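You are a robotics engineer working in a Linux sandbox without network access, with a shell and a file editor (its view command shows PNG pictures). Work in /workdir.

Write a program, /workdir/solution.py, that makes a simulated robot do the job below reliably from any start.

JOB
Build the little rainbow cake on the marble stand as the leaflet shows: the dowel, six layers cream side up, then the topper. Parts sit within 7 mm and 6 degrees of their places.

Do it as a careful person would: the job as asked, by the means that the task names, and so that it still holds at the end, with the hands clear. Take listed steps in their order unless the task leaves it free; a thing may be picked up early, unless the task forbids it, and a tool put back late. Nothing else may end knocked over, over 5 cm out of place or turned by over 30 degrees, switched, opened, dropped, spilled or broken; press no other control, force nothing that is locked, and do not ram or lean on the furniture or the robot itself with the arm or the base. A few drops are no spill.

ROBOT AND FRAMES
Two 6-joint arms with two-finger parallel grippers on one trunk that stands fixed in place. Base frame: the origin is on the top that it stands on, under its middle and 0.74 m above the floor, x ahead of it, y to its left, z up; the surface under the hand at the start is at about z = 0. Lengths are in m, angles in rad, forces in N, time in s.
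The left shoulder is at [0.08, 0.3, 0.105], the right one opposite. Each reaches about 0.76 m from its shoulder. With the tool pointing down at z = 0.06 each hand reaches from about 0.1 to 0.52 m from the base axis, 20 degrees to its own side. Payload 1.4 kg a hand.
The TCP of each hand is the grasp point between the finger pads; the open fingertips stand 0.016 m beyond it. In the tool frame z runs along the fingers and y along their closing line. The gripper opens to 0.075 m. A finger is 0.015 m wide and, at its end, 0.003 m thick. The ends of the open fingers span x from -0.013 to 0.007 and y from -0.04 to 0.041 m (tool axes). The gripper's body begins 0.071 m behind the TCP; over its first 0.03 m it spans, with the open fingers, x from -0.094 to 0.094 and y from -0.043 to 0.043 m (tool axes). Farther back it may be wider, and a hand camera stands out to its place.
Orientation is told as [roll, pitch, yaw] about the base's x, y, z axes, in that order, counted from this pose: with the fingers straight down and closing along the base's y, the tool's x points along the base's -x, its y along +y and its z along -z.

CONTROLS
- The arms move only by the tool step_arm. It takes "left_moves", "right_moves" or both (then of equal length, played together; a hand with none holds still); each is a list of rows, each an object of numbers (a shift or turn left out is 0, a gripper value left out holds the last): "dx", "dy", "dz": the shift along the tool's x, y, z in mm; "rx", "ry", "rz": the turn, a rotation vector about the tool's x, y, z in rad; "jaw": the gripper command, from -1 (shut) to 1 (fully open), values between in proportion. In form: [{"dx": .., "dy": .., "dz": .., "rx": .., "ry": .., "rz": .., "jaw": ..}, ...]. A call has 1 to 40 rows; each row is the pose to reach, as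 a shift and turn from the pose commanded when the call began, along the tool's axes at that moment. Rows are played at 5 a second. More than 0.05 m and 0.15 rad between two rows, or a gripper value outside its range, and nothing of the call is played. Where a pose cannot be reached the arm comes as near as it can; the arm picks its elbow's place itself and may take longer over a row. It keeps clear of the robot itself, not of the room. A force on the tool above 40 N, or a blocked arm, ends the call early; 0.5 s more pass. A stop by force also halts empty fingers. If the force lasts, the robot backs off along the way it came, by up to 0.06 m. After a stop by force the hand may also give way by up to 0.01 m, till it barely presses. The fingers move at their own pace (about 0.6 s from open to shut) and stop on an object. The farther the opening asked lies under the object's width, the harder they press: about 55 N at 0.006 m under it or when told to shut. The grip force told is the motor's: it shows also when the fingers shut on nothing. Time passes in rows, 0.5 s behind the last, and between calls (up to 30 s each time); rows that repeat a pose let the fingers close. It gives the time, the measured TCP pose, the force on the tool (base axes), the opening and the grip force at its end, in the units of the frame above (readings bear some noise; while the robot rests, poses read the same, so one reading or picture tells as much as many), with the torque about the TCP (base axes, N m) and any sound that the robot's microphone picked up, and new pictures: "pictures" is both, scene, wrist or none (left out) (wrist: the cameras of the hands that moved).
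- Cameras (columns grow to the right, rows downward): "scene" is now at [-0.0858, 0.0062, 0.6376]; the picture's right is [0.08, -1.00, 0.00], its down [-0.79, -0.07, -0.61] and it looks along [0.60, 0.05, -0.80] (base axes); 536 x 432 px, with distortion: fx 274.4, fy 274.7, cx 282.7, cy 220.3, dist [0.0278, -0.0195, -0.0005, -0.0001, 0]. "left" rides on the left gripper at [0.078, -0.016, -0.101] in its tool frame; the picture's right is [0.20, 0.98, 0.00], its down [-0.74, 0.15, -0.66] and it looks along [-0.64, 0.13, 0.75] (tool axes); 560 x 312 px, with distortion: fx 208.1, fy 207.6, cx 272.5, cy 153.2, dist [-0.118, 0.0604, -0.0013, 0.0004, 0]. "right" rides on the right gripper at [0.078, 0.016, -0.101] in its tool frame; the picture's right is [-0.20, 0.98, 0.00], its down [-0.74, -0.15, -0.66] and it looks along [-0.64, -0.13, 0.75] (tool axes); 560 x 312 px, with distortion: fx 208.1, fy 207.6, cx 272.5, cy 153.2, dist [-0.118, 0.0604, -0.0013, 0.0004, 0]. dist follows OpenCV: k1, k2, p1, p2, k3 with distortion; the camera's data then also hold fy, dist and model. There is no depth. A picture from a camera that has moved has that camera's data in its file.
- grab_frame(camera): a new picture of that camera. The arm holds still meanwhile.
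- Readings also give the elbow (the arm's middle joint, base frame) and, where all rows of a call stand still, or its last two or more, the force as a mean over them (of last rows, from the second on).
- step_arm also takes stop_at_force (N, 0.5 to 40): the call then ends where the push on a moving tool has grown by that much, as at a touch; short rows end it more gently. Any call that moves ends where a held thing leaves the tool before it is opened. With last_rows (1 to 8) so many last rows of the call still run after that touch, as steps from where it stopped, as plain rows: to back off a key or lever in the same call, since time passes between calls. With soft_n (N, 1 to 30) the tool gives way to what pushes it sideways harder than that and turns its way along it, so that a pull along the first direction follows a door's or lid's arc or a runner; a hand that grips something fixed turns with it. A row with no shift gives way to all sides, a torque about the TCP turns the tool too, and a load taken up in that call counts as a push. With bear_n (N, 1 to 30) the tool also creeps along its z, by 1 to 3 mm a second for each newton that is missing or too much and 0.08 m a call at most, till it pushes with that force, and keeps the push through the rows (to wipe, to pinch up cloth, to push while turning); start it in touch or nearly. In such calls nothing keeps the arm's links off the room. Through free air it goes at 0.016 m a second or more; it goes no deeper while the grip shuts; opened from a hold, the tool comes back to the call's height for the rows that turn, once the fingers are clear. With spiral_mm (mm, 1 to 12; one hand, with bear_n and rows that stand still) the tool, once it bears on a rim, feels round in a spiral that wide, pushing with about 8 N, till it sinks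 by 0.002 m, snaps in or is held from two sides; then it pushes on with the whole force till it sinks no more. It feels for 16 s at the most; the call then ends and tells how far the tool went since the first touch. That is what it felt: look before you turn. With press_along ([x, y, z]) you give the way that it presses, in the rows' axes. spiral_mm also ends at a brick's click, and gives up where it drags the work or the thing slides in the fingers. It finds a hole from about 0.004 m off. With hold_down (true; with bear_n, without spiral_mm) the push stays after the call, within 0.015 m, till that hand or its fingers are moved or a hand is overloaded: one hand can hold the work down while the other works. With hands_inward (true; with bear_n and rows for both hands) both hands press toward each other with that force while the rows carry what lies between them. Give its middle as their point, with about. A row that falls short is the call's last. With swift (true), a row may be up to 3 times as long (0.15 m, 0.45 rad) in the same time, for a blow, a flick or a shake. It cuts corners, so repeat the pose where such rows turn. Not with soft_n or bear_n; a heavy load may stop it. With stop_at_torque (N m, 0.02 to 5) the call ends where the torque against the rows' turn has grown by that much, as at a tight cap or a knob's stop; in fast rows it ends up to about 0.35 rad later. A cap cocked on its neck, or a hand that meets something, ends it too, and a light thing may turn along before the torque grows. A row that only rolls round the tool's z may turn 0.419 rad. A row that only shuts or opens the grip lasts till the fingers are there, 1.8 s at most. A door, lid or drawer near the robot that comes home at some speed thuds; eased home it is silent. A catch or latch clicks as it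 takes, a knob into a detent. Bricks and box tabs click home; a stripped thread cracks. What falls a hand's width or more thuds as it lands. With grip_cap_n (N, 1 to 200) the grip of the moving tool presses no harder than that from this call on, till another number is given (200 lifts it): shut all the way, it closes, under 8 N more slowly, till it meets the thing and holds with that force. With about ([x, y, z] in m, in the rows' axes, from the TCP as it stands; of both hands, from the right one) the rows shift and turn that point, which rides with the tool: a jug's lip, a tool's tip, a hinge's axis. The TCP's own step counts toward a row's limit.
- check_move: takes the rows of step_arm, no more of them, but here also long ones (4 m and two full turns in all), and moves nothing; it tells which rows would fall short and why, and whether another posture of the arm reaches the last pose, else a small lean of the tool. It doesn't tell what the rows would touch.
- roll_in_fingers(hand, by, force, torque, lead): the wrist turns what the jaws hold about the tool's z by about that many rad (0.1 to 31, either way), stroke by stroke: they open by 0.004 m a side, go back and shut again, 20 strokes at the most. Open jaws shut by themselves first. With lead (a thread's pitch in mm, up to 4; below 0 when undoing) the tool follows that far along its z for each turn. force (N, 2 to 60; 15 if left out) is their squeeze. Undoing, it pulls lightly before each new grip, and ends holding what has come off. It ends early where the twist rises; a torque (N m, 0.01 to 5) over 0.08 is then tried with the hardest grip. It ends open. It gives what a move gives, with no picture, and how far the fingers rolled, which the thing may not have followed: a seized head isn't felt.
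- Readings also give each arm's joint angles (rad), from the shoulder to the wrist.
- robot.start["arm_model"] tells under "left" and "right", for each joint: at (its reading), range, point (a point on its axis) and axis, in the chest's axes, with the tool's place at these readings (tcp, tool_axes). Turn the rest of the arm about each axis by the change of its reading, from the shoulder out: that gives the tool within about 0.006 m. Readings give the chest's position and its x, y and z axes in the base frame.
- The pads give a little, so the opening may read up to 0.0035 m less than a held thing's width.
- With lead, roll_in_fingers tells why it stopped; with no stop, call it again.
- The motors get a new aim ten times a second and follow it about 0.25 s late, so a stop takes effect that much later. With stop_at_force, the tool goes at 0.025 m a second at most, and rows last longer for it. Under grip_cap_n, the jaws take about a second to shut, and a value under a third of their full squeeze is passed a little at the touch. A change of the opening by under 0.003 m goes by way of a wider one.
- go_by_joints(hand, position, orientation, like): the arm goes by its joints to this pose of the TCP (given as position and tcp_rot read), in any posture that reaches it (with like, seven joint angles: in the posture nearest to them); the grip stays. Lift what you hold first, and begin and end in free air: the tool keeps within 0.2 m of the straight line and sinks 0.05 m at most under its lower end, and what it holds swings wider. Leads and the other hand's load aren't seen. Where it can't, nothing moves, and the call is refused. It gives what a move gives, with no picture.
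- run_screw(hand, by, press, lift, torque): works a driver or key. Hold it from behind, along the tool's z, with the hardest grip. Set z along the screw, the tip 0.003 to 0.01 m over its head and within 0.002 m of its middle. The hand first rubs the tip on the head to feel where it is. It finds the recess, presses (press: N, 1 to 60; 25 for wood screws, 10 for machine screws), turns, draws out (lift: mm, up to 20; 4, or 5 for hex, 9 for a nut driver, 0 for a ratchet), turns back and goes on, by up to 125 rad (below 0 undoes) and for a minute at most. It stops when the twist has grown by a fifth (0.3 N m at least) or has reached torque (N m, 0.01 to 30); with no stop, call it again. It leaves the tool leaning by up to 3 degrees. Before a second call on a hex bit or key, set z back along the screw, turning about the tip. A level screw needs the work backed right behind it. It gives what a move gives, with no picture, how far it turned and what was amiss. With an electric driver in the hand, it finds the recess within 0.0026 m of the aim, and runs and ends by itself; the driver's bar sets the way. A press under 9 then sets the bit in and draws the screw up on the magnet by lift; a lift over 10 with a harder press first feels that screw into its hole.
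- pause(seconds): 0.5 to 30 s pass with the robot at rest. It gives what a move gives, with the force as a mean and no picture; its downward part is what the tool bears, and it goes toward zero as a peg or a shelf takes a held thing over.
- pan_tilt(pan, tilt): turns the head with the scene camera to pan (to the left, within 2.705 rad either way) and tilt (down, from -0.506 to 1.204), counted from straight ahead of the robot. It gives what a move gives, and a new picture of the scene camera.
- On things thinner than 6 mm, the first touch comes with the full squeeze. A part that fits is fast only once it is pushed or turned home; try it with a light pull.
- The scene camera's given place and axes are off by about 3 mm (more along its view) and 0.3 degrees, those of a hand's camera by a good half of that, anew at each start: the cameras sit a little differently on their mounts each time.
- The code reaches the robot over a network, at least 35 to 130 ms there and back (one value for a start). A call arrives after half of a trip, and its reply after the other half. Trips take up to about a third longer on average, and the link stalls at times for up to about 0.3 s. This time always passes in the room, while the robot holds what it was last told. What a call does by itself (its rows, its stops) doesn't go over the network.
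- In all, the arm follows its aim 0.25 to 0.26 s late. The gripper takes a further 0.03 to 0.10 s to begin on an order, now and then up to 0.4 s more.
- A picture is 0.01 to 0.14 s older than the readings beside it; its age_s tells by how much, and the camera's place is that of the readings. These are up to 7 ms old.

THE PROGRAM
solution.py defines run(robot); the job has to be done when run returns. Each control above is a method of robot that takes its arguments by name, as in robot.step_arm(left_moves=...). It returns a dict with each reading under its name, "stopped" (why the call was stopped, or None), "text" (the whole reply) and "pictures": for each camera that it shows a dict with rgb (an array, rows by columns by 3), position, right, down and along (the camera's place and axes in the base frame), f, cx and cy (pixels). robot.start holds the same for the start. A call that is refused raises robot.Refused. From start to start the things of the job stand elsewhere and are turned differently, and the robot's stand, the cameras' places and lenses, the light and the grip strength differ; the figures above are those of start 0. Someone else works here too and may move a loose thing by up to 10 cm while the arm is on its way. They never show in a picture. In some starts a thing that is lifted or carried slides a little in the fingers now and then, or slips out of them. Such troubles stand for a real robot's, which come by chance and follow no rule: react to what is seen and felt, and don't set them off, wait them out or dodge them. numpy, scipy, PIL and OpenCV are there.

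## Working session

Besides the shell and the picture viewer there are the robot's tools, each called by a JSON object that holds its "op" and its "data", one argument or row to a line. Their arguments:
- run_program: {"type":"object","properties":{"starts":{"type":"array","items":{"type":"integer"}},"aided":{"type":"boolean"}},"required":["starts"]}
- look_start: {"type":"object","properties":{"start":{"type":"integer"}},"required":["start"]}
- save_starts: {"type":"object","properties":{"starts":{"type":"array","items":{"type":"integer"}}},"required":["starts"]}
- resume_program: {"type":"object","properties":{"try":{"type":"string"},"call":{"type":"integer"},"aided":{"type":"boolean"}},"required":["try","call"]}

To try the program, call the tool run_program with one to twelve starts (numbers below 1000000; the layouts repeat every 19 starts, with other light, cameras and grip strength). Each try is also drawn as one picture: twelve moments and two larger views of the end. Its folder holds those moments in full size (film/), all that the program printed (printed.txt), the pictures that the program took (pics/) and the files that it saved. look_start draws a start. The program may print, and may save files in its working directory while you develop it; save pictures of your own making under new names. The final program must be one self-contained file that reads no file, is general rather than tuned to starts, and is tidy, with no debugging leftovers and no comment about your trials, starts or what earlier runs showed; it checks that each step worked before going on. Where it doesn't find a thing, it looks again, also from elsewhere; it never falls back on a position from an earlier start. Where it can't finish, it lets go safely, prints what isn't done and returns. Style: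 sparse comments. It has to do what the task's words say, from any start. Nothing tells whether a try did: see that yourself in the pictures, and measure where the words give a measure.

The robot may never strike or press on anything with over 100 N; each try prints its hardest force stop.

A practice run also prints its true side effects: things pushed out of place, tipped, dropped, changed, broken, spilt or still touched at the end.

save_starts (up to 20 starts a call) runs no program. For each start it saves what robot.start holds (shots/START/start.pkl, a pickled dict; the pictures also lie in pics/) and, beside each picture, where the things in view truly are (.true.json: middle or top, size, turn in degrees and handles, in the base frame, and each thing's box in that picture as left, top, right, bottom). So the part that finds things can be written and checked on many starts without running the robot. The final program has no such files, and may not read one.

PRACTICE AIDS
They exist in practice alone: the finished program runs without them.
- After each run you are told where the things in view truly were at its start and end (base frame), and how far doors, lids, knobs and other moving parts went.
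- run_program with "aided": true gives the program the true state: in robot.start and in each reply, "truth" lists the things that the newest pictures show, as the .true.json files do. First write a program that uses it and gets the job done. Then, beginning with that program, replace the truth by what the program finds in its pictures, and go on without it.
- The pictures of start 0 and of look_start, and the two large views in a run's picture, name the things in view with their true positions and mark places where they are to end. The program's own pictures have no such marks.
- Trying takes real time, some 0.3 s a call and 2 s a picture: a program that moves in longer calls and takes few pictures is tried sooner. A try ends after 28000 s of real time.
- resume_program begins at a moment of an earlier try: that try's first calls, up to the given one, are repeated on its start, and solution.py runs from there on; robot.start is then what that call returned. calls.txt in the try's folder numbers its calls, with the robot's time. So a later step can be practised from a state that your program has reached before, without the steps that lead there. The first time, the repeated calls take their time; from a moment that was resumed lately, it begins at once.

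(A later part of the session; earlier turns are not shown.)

{"op": "run_program", "data": {
  "starts": [122,128,133,131,134,135,136,137,138,139,140,141],
  "aided": true
}}

```text
start 122: the program ran to its end; ended at 389 s after 204 calls; force stops 0; side effects: none; picture: runs/036_start122/film.png
truly, at the start (base frame, m): marble cake stand middle [0.395, -0.053, 0.025], turned 173.0 degrees; cake dowel middle [0.451, -0.205, 0.074], turned -89.0 degrees; purple sponge layer middle [0.364, 0.126, 0.017], turned 31.0 degrees; blue sponge layer middle [0.613, -0.24, 0.008], turned -142.0 degrees; green sponge layer middle [0.418, 0.262, 0.017], turned -83.0 degrees; yellow sponge layer middle [0.443, -0.354, 0.016], turned 54.0 degrees; orange sponge layer middle [0.212, 0.173, 0.017], turned 153.0 degrees; red sponge layer middle [0.182, -0.033, 0.016], turned 171.0 degrees; rainbow topper middle [0.313, -0.211, 0.039], turned -53.0 degrees; pink sponge layer middle [0.352, -0.306, 0.016], turned -89.0 degrees; dowel rest middle [0.451, -0.235, 0.023], turned -89.0 degrees; brown sponge layer middle [0.257, -0.308, 0.016], turned -89.0 degrees; tea towel middle [0.285, 0.447, 0.021], its own corners [[0.403, 0.466, 0.001], [0.276, 0.52, 0.001], [0.217, 0.379, 0.001], [0.244, 0.337, 0.0]], 22% lying open; rainbow cake leaflet middle [0.624, 0.236, 0.133], turned -90.0 degrees; grey backdrop board middle [0.338, -0.036, 0.004], turned -89.0 degrees
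truly, at the end (base frame, m): marble cake stand middle [0.395, -0.053, 0.025], turned 173.0 degrees; cake dowel middle [0.397, -0.052, 0.078], turned -65.0 degrees; purple sponge layer middle [0.395, -0.052, 0.05], turned 9.0 degrees; blue sponge layer middle [0.395, -0.052, 0.066], turned -151.0 degrees; green sponge layer middle [0.396, -0.052, 0.082], turned -139.0 degrees; yellow sponge layer middle [0.398, -0.053, 0.098], turned 55.0 degrees; orange sponge layer middle [0.399, -0.053, 0.114], turned 120.0 degrees; red sponge layer middle [0.399, -0.052, 0.13], turned -163.0 degrees; rainbow topper middle [0.398, -0.053, 0.148], turned -57.0 degrees; tea towel middle [0.284, 0.446, 0.021], its own corners [[0.403, 0.466, 0.001], [0.276, 0.52, 0.001], [0.216, 0.379, 0.001], [0.244, 0.337, 0.0]], 22% lying open; brown sponge layer middle [0.257, -0.308, 0.016], turned -89.0 degrees; pink sponge layer middle [0.352, -0.306, 0.016], turned -89.0 degrees; dowel rest middle [0.451, -0.236, 0.023], turned -89.0 degrees; rainbow cake leaflet middle [0.624, 0.236, 0.133], turned -90.0 degrees; grey backdrop board middle [0.338, -0.036, 0.004], turned -89.0 degrees
The cake is built.

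start 128: the program ran to its end; ended at 513 s after 232 calls; force stops 0; side effects: none; picture: runs/036_start128/film.png
truly, at the start (base frame, m): marble cake stand middle [0.246, -0.05, 0.025], turned -27.0 degrees; cake dowel middle [0.441, -0.201, 0.074], turned -89.0 degrees; purple sponge layer middle [0.4, 0.24, 0.017], turned 124.0 degrees; blue sponge layer middle [0.455, -0.357, 0.016], turned -79.0 degrees; green sponge layer middle [0.436, 0.039, 0.016], turned 124.0 degrees; yellow sponge layer middle [0.149, -0.231, 0.013], turned 10.0 degrees; orange sponge layer middle [0.555, -0.04, 0.008], turned 21.0 degrees; red sponge layer middle [0.217, 0.157, 0.017], turned -107.0 degrees; rainbow topper middle [0.549, -0.213, 0.02], turned -76.0 degrees; pink sponge layer middle [0.342, -0.302, 0.016], turned -89.0 degrees; dowel rest middle [0.441, -0.231, 0.023], turned -89.0 degrees; brown sponge layer middle [0.247, -0.303, 0.016], turned -89.0 degrees; tea towel middle [0.285, 0.447, 0.021], its own corners [[0.403, 0.466, 0.001], [0.276, 0.52, 0.001], [0.218, 0.379, 0.001], [0.245, 0.336, 0.0]], 22% lying open; rainbow cake leaflet middle [0.618, 0.231, 0.133], turned -91.0 degrees; grey backdrop board middle [0.329, -0.032, 0.004], turned -89.0 degrees
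truly, at the end (base frame, m): marble cake stand middle [0.246, -0.05, 0.025], turned -27.0 degrees; purple sponge layer middle [0.247, -0.05, 0.05], turned 72.0 degrees; blue sponge layer middle [0.247, -0.05, 0.066], turned -33.0 degrees; green sponge layer middle [0.248, -0.051, 0.082], turned 97.0 degrees; yellow sponge layer middle [0.248, -0.051, 0.098], turned 29.0 degrees; orange sponge layer middle [0.249, -0.051, 0.114], turned 23.0 degrees; red sponge layer middle [0.25, -0.051, 0.13], turned -83.0 degrees; rainbow topper middle [0.248, -0.052, 0.148], turned -76.0 degrees; tea towel middle [0.283, 0.446, 0.02], its own corners [[0.403, 0.466, 0.001], [0.276, 0.521, 0.001], [0.216, 0.379, 0.001], [0.245, 0.336, 0.0]], 22% lying open; brown sponge layer middle [0.247, -0.303, 0.016], turned -89.0 degrees; pink sponge layer middle [0.342, -0.302, 0.016], turned -89.0 degrees; dowel rest middle [0.441, -0.231, 0.023], turned -89.0 degrees; rainbow cake leaflet middle [0.618, 0.231, 0.133], turned -91.0 degrees; grey backdrop board middle [0.329, -0.032, 0.004], turned -89.0 degrees
The cake is built.

start 133: the program ran to its end; ended at 439 s after 216 calls; force stops 0; side effects: none; picture: runs/036_start133/film.png
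truly, at the start (base frame, m): marble cake stand middle [0.294, 0.041, 0.025], turned -100.0 degrees; cake dowel middle [0.446, -0.109, 0.074], turned -91.0 degrees; purple sponge layer middle [0.266, 0.219, 0.017], turned 156.0 degrees; blue sponge layer middle [0.135, -0.118, 0.008], turned -152.0 degrees; green sponge layer middle [0.439, 0.355, 0.017], turned 75.0 degrees; yellow sponge layer middle [0.304, -0.122, 0.016], turned -165.0 degrees; orange sponge layer middle [0.251, 0.313, 0.017], turned 102.0 degrees; red sponge layer middle [0.401, 0.182, 0.016], turned -159.0 degrees; rainbow topper middle [0.521, 0.034, 0.023], turned 151.0 degrees; pink sponge layer middle [0.344, -0.207, 0.016], turned -91.0 degrees; dowel rest middle [0.445, -0.139, 0.023], turned -91.0 degrees; brown sponge layer middle [0.249, -0.206, 0.016], turned -91.0 degrees; rainbow cake leaflet middle [0.616, 0.31, 0.133], turned -90.0 degrees; grey backdrop board middle [0.338, 0.063, 0.004], turned -91.0 degrees; tea towel middle [0.285, 0.547, 0.021], its own corners [[0.403, 0.566, 0.001], [0.276, 0.62, 0.001], [0.217, 0.479, 0.001], [0.244, 0.436, 0.001]], 22% lying open
truly, at the end (base frame, m): marble cake stand middle [0.294, 0.041, 0.025], turned -100.0 degrees; purple sponge layer middle [0.293, 0.041, 0.05], turned 107.0 degrees; blue sponge layer middle [0.293, 0.041, 0.066], turned 108.0 degrees; green sponge layer middle [0.293, 0.041, 0.082], turned 9.0 degrees; yellow sponge layer middle [0.292, 0.042, 0.098], turned -148.0 degrees; orange sponge layer middle [0.29, 0.042, 0.114], turned 17.0 degrees; red sponge layer middle [0.291, 0.042, 0.13], turned 173.0 degrees; rainbow topper middle [0.291, 0.043, 0.148], turned -115.0 degrees; tea towel middle [0.284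, 0.546, 0.021], its own corners [[0.403, 0.566, 0.001], [0.276, 0.62, 0.001], [0.216, 0.479, 0.001], [0.244, 0.436, 0.0]], 22% lying open; brown sponge layer middle [0.249, -0.206, 0.016], turned -91.0 degrees; pink sponge layer middle [0.344, -0.207, 0.016], turned -91.0 degrees; rainbow cake leaflet middle [0.616, 0.31, 0.133], turned -90.0 degrees; dowel rest middle [0.445, -0.138, 0.023], turned -91.0 degrees; grey backdrop board middle [0.338, 0.063, 0.004], turned -91.0 degrees
The cake is built.

start 131: the program ran to its end; ended at 483 s after 233 calls; force stops 0; side effects: none; picture: runs/036_start131/film.png
truly, at the start (base frame, m): marble cake stand middle [0.361, -0.051, 0.025], turned 72.0 degrees; cake dowel middle [0.443, -0.214, 0.074], turned -90.0 degrees; purple sponge layer middle [0.168, -0.004, 0.015], turned 169.0 degrees; blue sponge layer middle [0.264, -0.222, 0.016], turned -62.0 degrees; green sponge layer middle [0.433, 0.213, 0.016], turned 33.0 degrees; yellow sponge layer middle [0.185, -0.123, 0.016], turned 117.0 degrees; orange sponge layer middle [0.236, 0.182, 0.016], turned -31.0 degrees; red sponge layer middle [0.333, 0.139, 0.016], turned -130.0 degrees; rainbow topper middle [0.496, -0.132, 0.027], turned 100.0 degrees; dowel rest middle [0.443, -0.244, 0.023], turned -90.0 degrees; pink sponge layer middle [0.343, -0.315, 0.016], turned -90.0 degrees; brown sponge layer middle [0.248, -0.315, 0.016], turned -90.0 degrees; rainbow cake leaflet middle [0.611, 0.264, 0.133], turned -90.0 degrees; tea towel middle [0.286, 0.447, 0.022], its own corners [[0.403, 0.466, 0.001], [0.276, 0.52, 0.001], [0.218, 0.379, 0.001], [0.244, 0.337, 0.001]], 22% lying open; grey backdrop board middle [0.332, -0.045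, 0.004], turned -90.0 degrees
truly, at the end (base frame, m): marble cake stand middle [0.361, -0.051, 0.025], turned 72.0 degrees; purple sponge layer middle [0.36, -0.051, 0.05], turned -155.0 degrees; blue sponge layer middle [0.36, -0.052, 0.066], turned -82.0 degrees; green sponge layer middle [0.36, -0.052, 0.082], turned -8.0 degrees; yellow sponge layer middle [0.359, -0.051, 0.098], turned 148.0 degrees; orange sponge layer middle [0.359, -0.051, 0.114], turned -62.0 degrees; red sponge layer middle [0.358, -0.052, 0.13], turned -153.0 degrees; rainbow topper middle [0.358, -0.051, 0.147], turned 52.0 degrees; tea towel middle [0.286, 0.447, 0.022], its own corners [[0.403, 0.466, 0.001], [0.276, 0.52, 0.001], [0.218, 0.379, 0.001], [0.244, 0.337, 0.001]], 22% lying open; brown sponge layer middle [0.248, -0.315, 0.016], turned -90.0 degrees; pink sponge layer middle [0.343, -0.315, 0.016], turned -90.0 degrees; dowel rest middle [0.443, -0.244, 0.023], turned -90.0 degrees; rainbow cake leaflet middle [0.611, 0.264, 0.133], turned -90.0 degrees; grey backdrop board middle [0.332, -0.045, 0.004], turned -90.0 degrees
purple: the fingers do not get round it
purple: the fingers do not get round it
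The cake is built.

start 134: the program ran to its end; ended at 435 s after 219 calls; force stops 0; side effects: none; picture: runs/036_start134/film.png
truly, at the start (base frame, m): marble cake stand middle [0.341, 0.07, 0.025], turned -90.0 degrees; cake dowel middle [0.451, -0.1, 0.074], turned -90.0 degrees; purple sponge layer middle [0.344, 0.318, 0.017], turned 178.0 degrees; blue sponge layer middle [0.176, -0.039, 0.015], turned -76.0 degrees; green sponge layer middle [0.23, 0.321, 0.017], turned -92.0 degrees; yellow sponge layer middle [0.278, -0.059, 0.016], turned -26.0 degrees; orange sponge layer middle [0.433, 0.261, 0.017], turned 97.0 degrees; red sponge layer middle [0.246, 0.213, 0.017], turned -152.0 degrees; rainbow topper middle [0.48, 0.018, 0.039], turned -139.0 degrees; pink sponge layer middle [0.351, -0.2, 0.016], turned -90.0 degrees; dowel rest middle [0.451, -0.13, 0.023], turned -90.0 degrees; brown sponge layer middle [0.256, -0.2, 0.016], turned -90.0 degrees; rainbow cake leaflet middle [0.616, 0.31, 0.133], turned -90.0 degrees; grey backdrop board middle [0.341, 0.07, 0.004], turned -90.0 degrees; tea towel middle [0.285, 0.547, 0.021], its own corners [[0.403, 0.566, 0.001], [0.276, 0.62, 0.001], [0.217, 0.479, 0.001], [0.245, 0.436, 0.0]], 22% lying open
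truly, at the end (base frame, m): marble cake stand middle [0.341, 0.07, 0.025], turned -90.0 degrees; purple sponge layer middle [0.34, 0.071, 0.05], turned 144.0 degrees; blue sponge layer middle [0.34, 0.069, 0.066], turned -138.0 degrees; green sponge layer middle [0.34, 0.07, 0.082], turned 172.0 degrees; yellow sponge layer middle [0.34, 0.069, 0.098], turned -11.0 degrees; orange sponge layer middle [0.34, 0.069, 0.114], turned 103.0 degrees; red sponge layer middle [0.34, 0.069, 0.13], turned -116.0 degrees; rainbow topper middle [0.34, 0.068, 0.148], turned -118.0 degrees; tea towel middle [0.284, 0.547, 0.02], its own corners [[0.403, 0.566, 0.001], [0.275, 0.621, 0.001], [0.216, 0.479, 0.001], [0.245, 0.436, 0.0]], 22% lying open; brown sponge layer middle [0.256, -0.2, 0.016], turned -90.0 degrees; pink sponge layer middle [0.351, -0.2, 0.016], turned -90.0 degrees; rainbow cake leaflet middle [0.616, 0.31, 0.133], turned -90.0 degrees; dowel rest middle [0.452, -0.13, 0.023], turned -91.0 degrees; grey backdrop board middle [0.341, 0.07, 0.004], turned -90.0 degrees
orange: it is not between the fingers
The cake is built.

start 135: the program ran to its end; ended at 369 s after 187 calls; force stops 0; side effects: none; picture: runs/036_start135/film.png
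truly, at the start (base frame, m): marble cake stand middle [0.341, 0.02, 0.025], turned -90.0 degrees; cake dowel middle [0.451, -0.15, 0.074], turned -90.0 degrees; purple sponge layer middle [0.256, 0.298, 0.017], turned 61.0 degrees; blue sponge layer middle [0.516, -0.016, 0.013], turned 122.0 degrees; green sponge layer middle [0.192, 0.098, 0.016], turned 162.0 degrees; yellow sponge layer middle [0.587, -0.161, 0.008], turned 108.0 degrees; orange sponge layer middle [0.195, 0.006, 0.016], turned 170.0 degrees; red sponge layer middle [0.342, 0.183, 0.017], turned -134.0 degrees; rainbow topper middle [0.391, -0.15, 0.039], turned -131.0 degrees; pink sponge layer middle [0.351, -0.25, 0.016], turned -90.0 degrees; dowel rest middle [0.451, -0.18, 0.023], turned -90.0 degrees; brown sponge layer middle [0.256, -0.25, 0.016], turned -90.0 degrees; rainbow cake leaflet middle [0.616, 0.26, 0.133], turned -90.0 degrees; tea towel middle [0.284, 0.496, 0.021], its own corners [[0.403, 0.516, 0.001], [0.276, 0.57, 0.001], [0.216, 0.429, 0.001], [0.245, 0.386, 0.0]], 22% lying open; grey backdrop board middle [0.341, 0.02, 0.004], turned -90.0 degrees
truly, at the end (base frame, m): marble cake stand middle [0.341, 0.02, 0.025], turned -90.0 degrees; purple sponge layer middle [0.342, 0.02, 0.05], turned -34.0 degrees; blue sponge layer middle [0.343, 0.02, 0.066], turned 148.0 degrees; green sponge layer middle [0.343, 0.02, 0.082], turned 143.0 degrees; yellow sponge layer middle [0.344, 0.021, 0.098], turned 94.0 degrees; orange sponge layer middle [0.345, 0.021, 0.114], turned 152.0 degrees; red sponge layer middle [0.346, 0.021, 0.13], turned -152.0 degrees; rainbow topper middle [0.345, 0.021, 0.148], turned -119.0 degrees; tea towel middle [0.283, 0.496, 0.02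], its own corners [[0.403, 0.516, 0.001], [0.276, 0.571, 0.001], [0.215, 0.428, 0.001], [0.245, 0.386, 0.0]], 22% lying open; brown sponge layer middle [0.256, -0.25, 0.016], turned -90.0 degrees; pink sponge layer middle [0.351, -0.25, 0.016], turned -90.0 degrees; dowel rest middle [0.451, -0.18, 0.023], turned -90.0 degrees; rainbow cake leaflet middle [0.616, 0.26, 0.133], turned -90.0 degrees; grey backdrop board middle [0.341, 0.02, 0.004], turned -90.0 degrees
The cake is built.

start 136: the program ran to its end; ended at 409 s after 209 calls; force stops 0; side effects: none; picture: runs/036_start136/film.png
truly, at the start (base frame, m): marble cake stand middle [0.196, -0.01, 0.025], turned -20.0 degrees; cake dowel middle [0.401, -0.2, 0.074], turned -90.0 degrees; purple sponge layer middle [0.389, 0.221, 0.017], turned -112.0 degrees; blue sponge layer middle [0.403, -0.067, 0.016], turned 15.0 degrees; green sponge layer middle [0.418, 0.07, 0.016], turned -112.0 degrees; yellow sponge layer middle [0.573, -0.099, 0.008], turned -93.0 degrees; orange sponge layer middle [0.218, 0.138, 0.017], turned 16.0 degrees; red sponge layer middle [0.206, 0.268, 0.017], turned 89.0 degrees; rainbow topper middle [0.309, -0.182, 0.039], turned -56.0 degrees; dowel rest middle [0.401, -0.23, 0.023], turned -90.0 degrees; pink sponge layer middle [0.301, -0.3, 0.016], turned -90.0 degrees; rainbow cake leaflet middle [0.576, 0.188, 0.133], turned -89.0 degrees; brown sponge layer middle [0.206, -0.3, 0.016], turned -90.0 degrees; tea towel middle [0.235, 0.447, 0.021], its own corners [[0.353, 0.466, 0.001], [0.226, 0.52, 0.001], [0.168, 0.38, 0.001], [0.195, 0.336, 0.0]], 22% lying open; grey backdrop board middle [0.291, -0.03, 0.004], turned -90.0 degrees
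truly, at the end (base frame, m): marble cake stand middle [0.196, -0.01, 0.025], turned -20.0 degrees; purple sponge layer middle [0.196, -0.01, 0.05], turned -168.0 degrees; blue sponge layer middle [0.196, -0.011, 0.066], turned 72.0 degrees; green sponge layer middle [0.196, -0.011, 0.082], turned -138.0 degrees; yellow sponge layer middle [0.196, -0.012, 0.098], turned -76.0 degrees; orange sponge layer middle [0.197, -0.012, 0.114], turned 12.0 degrees; red sponge layer middle [0.196, -0.012, 0.13], turned 84.0 degrees; rainbow topper middle [0.196, -0.012, 0.148], turned -58.0 degrees; tea towel middle [0.234, 0.446, 0.021], its own corners [[0.353, 0.466, 0.001], [0.226, 0.52, 0.001], [0.167, 0.379, 0.001], [0.195, 0.336, 0.0]], 22% lying open; pink sponge layer middle [0.301, -0.3, 0.016], turned -90.0 degrees; brown sponge layer middle [0.206, -0.3, 0.016], turned -90.0 degrees; dowel rest middle [0.401, -0.23, 0.023], turned -90.0 degrees; rainbow cake leaflet middle [0.576, 0.188, 0.133], turned -89.0 degrees; grey backdrop board middle [0.291, -0.03, 0.004], turned -90.0 degrees
The cake is built.

start 137: the program ran to its end; ended at 384 s after 201 calls; force stops 0; side effects: none; picture: runs/036_start137/film.png
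truly, at the start (base frame, m): marble cake stand middle [0.361, -0.033, 0.025], turned -105.0 degrees; cake dowel middle [0.451, -0.2, 0.074], turned -90.0 degrees; purple sponge layer middle [0.432, 0.207, 0.017], turned -88.0 degrees; blue sponge layer middle [0.196, -0.053, 0.016], turned 61.0 degrees; green sponge layer middle [0.245, 0.106, 0.017], turned -14.0 degrees; yellow sponge layer middle [0.191, -0.222, 0.016], turned -99.0 degrees; orange sponge layer middle [0.245, 0.232, 0.017], turned 65.0 degrees; red sponge layer middle [0.448, 0.129, 0.017], turned 17.0 degrees; rainbow topper middle [0.529, -0.177, 0.023], turned 176.0 degrees; pink sponge layer middle [0.351, -0.3, 0.016], turned -90.0 degrees; dowel rest middle [0.451, -0.23, 0.023], turned -90.0 degrees; brown sponge layer middle [0.256, -0.3, 0.016], turned -90.0 degrees; tea towel middle [0.285, 0.447, 0.021], its own corners [[0.403, 0.466, 0.001], [0.276, 0.52, 0.001], [0.217, 0.379, 0.001], [0.245, 0.336, 0.0]], 22% lying open; rainbow cake leaflet middle [0.623, 0.192, 0.133], turned -89.0 degrees; grey backdrop board middle [0.341, -0.03, 0.004], turned -90.0 degrees
truly, at the end (base frame, m): marble cake stand middle [0.361, -0.033, 0.025], turned -105.0 degrees; purple sponge layer middle [0.361, -0.033, 0.05], turned -105.0 degrees; blue sponge layer middle [0.361, -0.034, 0.066], turned 46.0 degrees; green sponge layer middle [0.36, -0.035, 0.082], turned -11.0 degrees; yellow sponge layer middle [0.36, -0.035, 0.098], turned -48.0 degrees; orange sponge layer middle [0.359, -0.035, 0.114], turned -31.0 degrees; red sponge layer middle [0.359, -0.036, 0.13], turned -8.0 degrees; rainbow topper middle [0.358, -0.036, 0.148], turned -128.0 degrees; tea towel middle [0.283,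 0.446, 0.02], its own corners [[0.403, 0.466, 0.001], [0.276, 0.52, 0.001], [0.216, 0.379, 0.001], [0.245, 0.336, 0.0]], 22% lying open; brown sponge layer middle [0.256, -0.3, 0.016], turned -90.0 degrees; pink sponge layer middle [0.351, -0.3, 0.016], turned -90.0 degrees; dowel rest middle [0.451, -0.232, 0.023], turned -90.0 degrees; rainbow cake leaflet middle [0.623, 0.192, 0.133], turned -89.0 degrees; grey backdrop board middle [0.341, -0.03, 0.004], turned -90.0 degrees
The cake is built.

start 138: the program ran to its end; ended at 460 s after 230 calls; force stops 0; side effects: none; picture: runs/036_start138/film.png
truly, at the start (base frame, m): marble cake stand middle [0.325, -0.034, 0.025], turned -91.0 degrees; cake dowel middle [0.432, -0.206, 0.074], turned -91.0 degrees; purple sponge layer middle [0.246, 0.241, 0.017], turned 17.0 degrees; blue sponge layer middle [0.196, 0.047, 0.016], turned -120.0 degrees; green sponge layer middle [0.403, 0.212, 0.017], turned 90.0 degrees; yellow sponge layer middle [0.143, -0.087, 0.013], turned 159.0 degrees; orange sponge layer middle [0.475, -0.129, 0.016], turned -14.0 degrees; red sponge layer middle [0.337, 0.109, 0.017], turned 108.0 degrees; rainbow topper middle [0.44, -0.326, 0.039], turned -81.0 degrees; dowel rest middle [0.431, -0.236, 0.023], turned -91.0 degrees; pink sponge layer middle [0.33, -0.304, 0.016], turned -91.0 degrees; brown sponge layer middle [0.235, -0.302, 0.016], turned -91.0 degrees; tea towel middle [0.285, 0.447, 0.021], its own corners [[0.403, 0.466, 0.001], [0.276, 0.52, 0.001], [0.217, 0.379, 0.001], [0.245, 0.336, 0.0]], 22% lying open; rainbow cake leaflet middle [0.608, 0.162, 0.133], turned -91.0 degrees; grey backdrop board middle [0.325, -0.034, 0.004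], turned -91.0 degrees
truly, at the end (base frame, m): marble cake stand middle [0.325, -0.034, 0.025], turned -91.0 degrees; purple sponge layer middle [0.326, -0.034, 0.05], turned -79.0 degrees; blue sponge layer middle [0.325, -0.033, 0.066], turned -111.0 degrees; green sponge layer middle [0.325, -0.033, 0.082], turned 52.0 degrees; yellow sponge layer middle [0.325, -0.034, 0.098], turned -153.0 degrees; orange sponge layer middle [0.325, -0.032, 0.114], turned -15.0 degrees; red sponge layer middle [0.325, -0.033, 0.13], turned 84.0 degrees; rainbow topper middle [0.325, -0.033, 0.148], turned 106.0 degrees; tea towel middle [0.283, 0.446, 0.02], its own corners [[0.403, 0.466, 0.001], [0.276, 0.52, 0.001], [0.216, 0.379, 0.001], [0.245, 0.336, 0.0]], 22% lying open; pink sponge layer middle [0.33, -0.304, 0.016], turned -91.0 degrees; brown sponge layer middle [0.235, -0.302, 0.016], turned -91.0 degrees; dowel rest middle [0.431, -0.236, 0.023], turned -91.0 degrees; grey backdrop board middle [0.325, -0.034, 0.004], turned -91.0 degrees; rainbow cake leaflet middle [0.608, 0.162, 0.133], turned -91.0 degrees
topper: a move fell short
The cake is built.

start 139: the program ran to its end; ended at 412 s after 215 calls; force stops 0; side effects: none; picture: runs/036_start139/film.png
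truly, at the start (base frame, m): marble cake stand middle [0.263, 0.092, 0.025], turned -32.0 degrees; cake dowel middle [0.451, -0.1, 0.074], turned -90.0 degrees; purple sponge layer middle [0.463, 0.303, 0.017], turned -75.0 degrees; blue sponge layer middle [0.378, -0.115, 0.016], turned -16.0 degrees; green sponge layer middle [0.342, 0.246, 0.017], turned 106.0 degrees; yellow sponge layer middle [0.195, -0.084, 0.016], turned -122.0 degrees; orange sponge layer middle [0.51, 0.026, 0.014], turned 170.0 degrees; red sponge layer middle [0.246, 0.341, 0.017], turned 106.0 degrees; rainbow topper middle [0.523, -0.092, 0.023], turned -91.0 degrees; pink sponge layer middle [0.351, -0.2, 0.016], turned -90.0 degrees; dowel rest middle [0.451, -0.13, 0.023], turned -90.0 degrees; brown sponge layer middle [0.256, -0.2, 0.016], turned -90.0 degrees; rainbow cake leaflet middle [0.616, 0.31, 0.133], turned -90.0 degrees; grey backdrop board middle [0.341, 0.07, 0.004], turned -90.0 degrees; tea towel middle [0.285, 0.547, 0.021], its own corners [[0.403, 0.566, 0.001], [0.276, 0.62, 0.001], [0.217, 0.479, 0.001], [0.245, 0.436, 0.0]], 22% lying open
truly, at the end (base frame, m): marble cake stand middle [0.263, 0.092, 0.025], turned -32.0 degrees; purple sponge layer middle [0.263, 0.092, 0.05], turned -117.0 degrees; blue sponge layer middle [0.263, 0.091, 0.066], turned 5.0 degrees; green sponge layer middle [0.263, 0.09, 0.082], turned 76.0 degrees; yellow sponge layer middle [0.263, 0.089, 0.098], turned -132.0 degrees; orange sponge layer middle [0.263, 0.088, 0.114], turned 140.0 degrees; red sponge layer middle [0.263, 0.088, 0.13], turned 12.0 degrees; rainbow topper middle [0.263, 0.088, 0.148], turned -68.0 degrees; tea towel middle [0.283, 0.546, 0.021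], its own corners [[0.403, 0.566, 0.001], [0.276, 0.62, 0.001], [0.216, 0.479, 0.001], [0.245, 0.436, 0.0]], 22% lying open; brown sponge layer middle [0.256, -0.2, 0.016], turned -90.0 degrees; pink sponge layer middle [0.351, -0.2, 0.016], turned -90.0 degrees; rainbow cake leaflet middle [0.616, 0.31, 0.133], turned -90.0 degrees; dowel rest middle [0.451, -0.13, 0.023], turned -90.0 degrees; grey backdrop board middle [0.341, 0.07, 0.004], turned -90.0 degrees
The cake is built.

start 140: the program ran to its end; ended at 372 s after 193 calls; force stops 0; side effects: none; picture: runs/036_start140/film.png
truly, at the start (base frame, m): marble cake stand middle [0.336, 0.055, 0.025], turned -89.0 degrees; cake dowel middle [0.448, -0.114, 0.074], turned -89.0 degrees; purple sponge layer middle [0.232, 0.302, 0.016], turned -38.0 degrees; blue sponge layer middle [0.37, 0.203, 0.016], turned 86.0 degrees; green sponge layer middle [0.458, 0.381, 0.016], turned -64.0 degrees; yellow sponge layer middle [0.208, -0.097, 0.016], turned 104.0 degrees; orange sponge layer middle [0.202, 0.13, 0.016], turned 102.0 degrees; red sponge layer middle [0.504, 0.027, 0.014], turned -103.0 degrees; rainbow topper middle [0.39, -0.093, 0.039], turned 131.0 degrees; pink sponge layer middle [0.349, -0.215, 0.016], turned -89.0 degrees; dowel rest middle [0.448, -0.144, 0.023], turned -89.0 degrees; brown sponge layer middle [0.254, -0.216, 0.016], turned -89.0 degrees; rainbow cake leaflet middle [0.615, 0.345, 0.133], turned -90.0 degrees; grey backdrop board middle [0.336, 0.055, 0.004], turned -89.0 degrees; tea towel middle [0.285, 0.547, 0.022], its own corners [[0.403, 0.566, 0.001], [0.276, 0.62, 0.001], [0.218, 0.479, 0.001], [0.244, 0.437, 0.001]], 22% lying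 open
truly, at the end (base frame, m): marble cake stand middle [0.336, 0.055, 0.025], turned -89.0 degrees; cake dowel middle [0.337, 0.055, 0.078], turned -60.0 degrees; purple sponge layer middle [0.336, 0.055, 0.05], turned -146.0 degrees; blue sponge layer middle [0.336, 0.055, 0.066], turned 56.0 degrees; green sponge layer middle [0.337, 0.055, 0.082], turned -113.0 degrees; yellow sponge layer middle [0.337, 0.055, 0.098], turned 88.0 degrees; orange sponge layer middle [0.337, 0.055, 0.114], turned 87.0 degrees; red sponge layer middle [0.336, 0.055, 0.13], turned -100.0 degrees; rainbow topper middle [0.337, 0.054, 0.147], turned 110.0 degrees; tea towel middle [0.285, 0.547, 0.022], its own corners [[0.403, 0.566, 0.001], [0.276, 0.62, 0.001], [0.218, 0.479, 0.001], [0.244, 0.437, 0.001]], 22% lying open; brown sponge layer middle [0.254, -0.216, 0.016], turned -89.0 degrees; pink sponge layer middle [0.349, -0.215, 0.016], turned -89.0 degrees; rainbow cake leaflet middle [0.615, 0.345, 0.133], turned -90.0 degrees; dowel rest middle [0.449, -0.144, 0.023], turned -89.0 degrees; grey backdrop board middle [0.336, 0.055, 0.004], turned -89.0 degrees
The cake is built.

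start 141: the program ran to its end; ended at 440 s after 223 calls; force stops 0; side effects: none; picture: runs/036_start141/film.png
truly, at the start (base frame, m): marble cake stand middle [0.395, -0.053, 0.025], turned 173.0 degrees; cake dowel middle [0.451, -0.205, 0.074], turned -89.0 degrees; purple sponge layer middle [0.364, 0.126, 0.017], turned 31.0 degrees; blue sponge layer middle [0.613, -0.24, 0.008], turned -142.0 degrees; green sponge layer middle [0.418, 0.262, 0.017], turned -83.0 degrees; yellow sponge layer middle [0.443, -0.354, 0.016], turned 54.0 degrees; orange sponge layer middle [0.212, 0.173, 0.017], turned 153.0 degrees; red sponge layer middle [0.182, -0.033, 0.016], turned 171.0 degrees; rainbow topper middle [0.313, -0.211, 0.039], turned -53.0 degrees; pink sponge layer middle [0.352, -0.306, 0.016], turned -89.0 degrees; dowel rest middle [0.451, -0.235, 0.023], turned -89.0 degrees; brown sponge layer middle [0.257, -0.308, 0.016], turned -89.0 degrees; tea towel middle [0.285, 0.447, 0.021], its own corners [[0.403, 0.466, 0.001], [0.276, 0.52, 0.001], [0.217, 0.379, 0.001], [0.244, 0.337, 0.0]], 22% lying open; rainbow cake leaflet middle [0.624, 0.236, 0.133], turned -90.0 degrees; grey backdrop board middle [0.338, -0.036, 0.004], turned -89.0 degrees
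truly, at the end (base frame, m): marble cake stand middle [0.395, -0.053, 0.025], turned 173.0 degrees; cake dowel middle [0.395, -0.052, 0.078], turned -68.0 degrees; purple sponge layer middle [0.395, -0.052, 0.05], turned 17.0 degrees; blue sponge layer middle [0.394, -0.052, 0.066], turned -152.0 degrees; green sponge layer middle [0.394, -0.052, 0.082], turned -140.0 degrees; yellow sponge layer middle [0.394, -0.052, 0.098], turned 50.0 degrees; orange sponge layer middle [0.395, -0.051, 0.114], turned 120.0 degrees; red sponge layer middle [0.394, -0.051, 0.13], turned -164.0 degrees; rainbow topper middle [0.394, -0.052, 0.148], turned -57.0 degrees; tea towel middle [0.284, 0.446, 0.021], its own corners [[0.403, 0.466, 0.001], [0.276, 0.52, 0.001], [0.216, 0.379, 0.001], [0.244, 0.337, 0.0]], 22% lying open; brown sponge layer middle [0.257, -0.308, 0.016], turned -89.0 degrees; pink sponge layer middle [0.352, -0.306, 0.016], turned -89.0 degrees; dowel rest middle [0.451, -0.235, 0.023], turned -89.0 degrees; rainbow cake leaflet middle [0.624, 0.236, 0.133], turned -90.0 degrees; grey backdrop board middle [0.338, -0.036, 0.004], turned -89.0 degrees
The cake is built.
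```

```bash
cd /workdir && grep -n -B12 TROUBLE runs/036_start131/log.txt | cut -c1-260; echo; grep -n -B6 -A3 TROUBLE runs/036_start134/log.txt | cut -c1-260; echo; grep -n -B14 -A3 TROUBLE runs/036_start138/log.txt | cut -c1-420
```

```text
34-[34 64s]    in line left (0.1, -62.1, -10.1, np.float32(0.32))
35-[35 66s] lowered [1.2, -0.1, 1.7] beyond 5.0
36-[38 70s] confirm left [-1.4, -0.6, 9.0] ('TRUE', [361, -51, 78], 0, -64.0)
37-[39 70s] confirm right [2.1, -0.5, 2.9] ('TRUE', [361, -51, 78], 0, -64.0)
38-[39 70s] CHECKPOINT
39-[39 70s] choose purple right 0.71 lean 0.47 width [75.0, 56.0] q [ 1.2939 -0.0166  2.3231  0.3809  1.6342 -0.4039]
40-[41 74s] spot [0.3, -0.1, -1.8] ([172.7, -4.8, 9.6], [-247.8, -17.8, 968.6], 0.0) was [168.7, -5.6, 6.4] ('TRUE', [168, -4, 15], 16, 169.0)
41-[41 74s] choose purple right 0.05 lean 0.47 width [75.0, 56.0] q [ 1.3074 -0.06    2.3562  0.3322  1.6718 -0.4082]
42-[43 82s] at grasp [172.9, -3.4, 9.9] [-241.3, 12.7, 970.4] 0.78 off [-5.5, -4.1, 6.1] lag [-5.8, 13.4, 2.9, -44.4, 3.5, -1.3] ('TRUE', [168, -4, 15], 16, 169.0)
43-[45 88s] at grasp [171.7, -3.1, 9.8] [-239.9, 15.3, 970.7] 0.78 off [-5.3, -4.0, 5.9] lag [-7.1, 15.6, 5.7, -53.9, 7.5, 0.4] ('TRUE', [168, -4, 15], 16, 169.0)
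44-[47 94s] at grasp [172.9, -3.4, 9.9] [-241.3, 15.0, 970.3] 0.78 off [-5.3, -4.1, 6.3] lag [-6.0, 19.7, 6.5, -55.1, 2.1, -0.1] ('TRUE', [168, -4, 15], 16, 169.0)
45-[49 100s] at grasp [172.7, -3.5, 9.6] [-242.7, 14.4, 970.0] 0.78 off [-5.3, -4.0, 6.1] lag [-5.7, 24.4, 4.4, -52.8, 7.5, 1.4] ('TRUE', [168, -4, 15], 16, 169.0)
46:[49 100s] TROUBLE purple the fingers do not get round it ('TRUE', [168, -4, 15], 16, 169.0) 
47-[49 100s] CHECKPOINT
48-[56 114s] stock ([332.5, -47.5, 4.0], np.float32(0.53)) [581.2, 262.5, 134.5] ([355.0, -55.0, 42.0], np.float32(0.79))
49-[56 114s] search purple ([166.2, -6.8, 10.9], [-131.3, 107.9, 985.5]) ('TRUE', [168, -4, 15], 16, 169.0)
50-[56 114s] choose purple right 0.81 lean 0.58 width [75.0, 56.0] q [ 1.1681  0.0733  2.1575  0.6417  1.2853 -0.9542]
51-[58 123s] spot [1.2, 1.7, -0.5] ([173.3, -5.4, 10.7], [-249.6, -3.1, 968.3], 0.0) was [166.2, -6.8, 10.9] ('TRUE', [168, -4, 15], 16, 169.0)
52-[58 123s] choose purple right 0.11 lean 0.58 width [75.0, 56.0] q [ 1.1917 -0.0487  2.3111  0.4636  1.3526 -0.9723]
53-[60 132s] at grasp [172.1, -2.5, 9.2] [-259.5, 25.6, 965.4] 0.79 off [-7.2, -3.8, 4.9] lag [-5.5, 10.8, 5.1, -35.4, -11.2, -4.8] ('TRUE', [168, -4, 15], 16, 169.0)
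54-[62 138s] at grasp [172.6, -2.5, 9.3] [-260.7, 29.0, 965.0] 0.79 off [-7.1, -3.8, 4.8] lag [-2.7, 19.9, 7.6, -53.6, -18.8, -3.2] ('TRUE', [168, -4, 15], 16, 169.0)
55-[64 143s] at grasp [173.0, -2.8, 9.5] [-259.5, 29.5, 965.3] 0.79 off [-7.1, -3.8, 4.7] lag [0.0, 24.5, 7.1, -53.5, -18.0, -5.6] ('TRUE', [168, -4, 15], 16, 169.0)
56-[66 149s] at grasp [172.6, -2.4, 9.3] [-260.7, 28.5, 965.0] 0.79 off [-6.8, -3.8, 4.6] lag [-1.0, 21.6, 11.9, -59.6, -20.7, -3.8] ('TRUE', [168, -4, 15], 16, 169.0)
57:[66 149s] TROUBLE purple the fingers do not get round it ('TRUE', [168, -4, 15], 16, 169.0) 

139-[137 268s] confirm left [-0.3, 0.4, 0.4] ('TRUE', [338, 70, 98], 0, -11.0)
140-[137 268s] CHECKPOINT
141-[137 268s] choose orange left 0.03 lean 0.58 width [75.0, 56.0] q [0.1099 0.1067 2.1766 0.301  1.5888 0.151 ]
142-[139 271s] spot [-0.0, 0.0, 0.0] ([413.5, 251.2, 7.2], [-4.3, 11.6, 999.9], 0.0) was [432.6, 256.5, 8.1] ('TRUE', [396, 248, 17], 0, 97.0)
143-[139 271s] choose orange left -0.67 lean 0.58 width [75.0, 56.0] q [0.1139 0.0423 2.2518 0.2893 1.5313 0.0627]
144-[141 279s] at grasp None ('TRUE', [362, 236, 17], 0, 97.0)
145:[141 279s] TROUBLE orange it is not between the fingers ('TRUE', [362, 236, 17], 0, 97.0) 
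146-[141 279s] CHECKPOINT
147-[148 292s] stock ([342.5, 67.5, 4.0], np.float32(0.69)) [588.8, 305.0, 134.5] ([340.0, 67.5, 42.0], np.float32(0.89))
148-[148 292s] new place of orange [360.6, 231.5, 8.1]

187-[178 345s] lowered [0.8, -1.2, 0.7] beyond 5.0
188-[181 348s] confirm right [1.1, 0.7, 1.5] ('TRUE', [327, -34, 130], 0, 84.0)
189-[181 348s] CHECKPOINT
190-[181 348s] choose topper right 3.83 lean 1.83 width [75.0, 49.0] q [-0.4642  0.537   1.5996  1.1063  1.1974  0.7366]
191-[183 354s]    guesses [(178, [414.5, -718.0, -559.2]), (178, [414.5, -718.0, -559.2]), (165, [214.6, -800.8, -559.2])]
192-[183 354s] spot [-0.0, -0.0, -0.0] ([377.6, -353.0, 32.2], [337.5, -761.8, -552.9], np.float32(0.8)) was [386.8, -354.1, 45.1] ('TRUE', [391, -370, 28], 123, 11.0)
193-[183 354s] choose topper right 2.92 lean 1.83 width [75.0, 49.0] q [-0.4934  0.4657  1.7613  0.9734  1.1884  0.8237]
194-[185 364s]       topper 153 [-0.0, 0.0, 0.0] 0.66
195-[185 364s]    pin 19.3 -0.07 0.0 20.0
196-[185 364s] at grasp [377.3, -353.6, 38.9] [293.1, -779.8, -553.1] 0.66 off [-0.6, 2.3, 2.3] lag [6.5, 13.4, 4.4, -31.8, -2.6, 1.9] ('TRUE', [391, -370, 28], 123, 11.0)
197-[186 366s] opening 48.6 ('TRUE', [392, -372, 28], 123, 13.0)
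198-[187 368s] seat cost inf layover 3.35
199-[187 368s] lay down at [314.0, -200.0, 17.4] [866.4, 0.0, 499.4]
200-[188 373s] NOTE step_arm None ['right hand out of reach, approached as far as the arm can: row 22 (row 22: the arm would meet the other arm; short by 0.017 m and 0.0 rad)']
201:[188 373s] TROUBLE topper a move fell short ('TRUE', [332, -193, 107], 61, 82.0) 
202-[188 373s] CHECKPOINT
203-[193 382s] stock ([330.0, -32.5, 4.0], np.float32(0.55)) [583.8, 162.5, 134.5] ([325.0, -37.5, 42.0], np.float32(0.75))
204-[193 382s] seat cost inf layover 3.35
```

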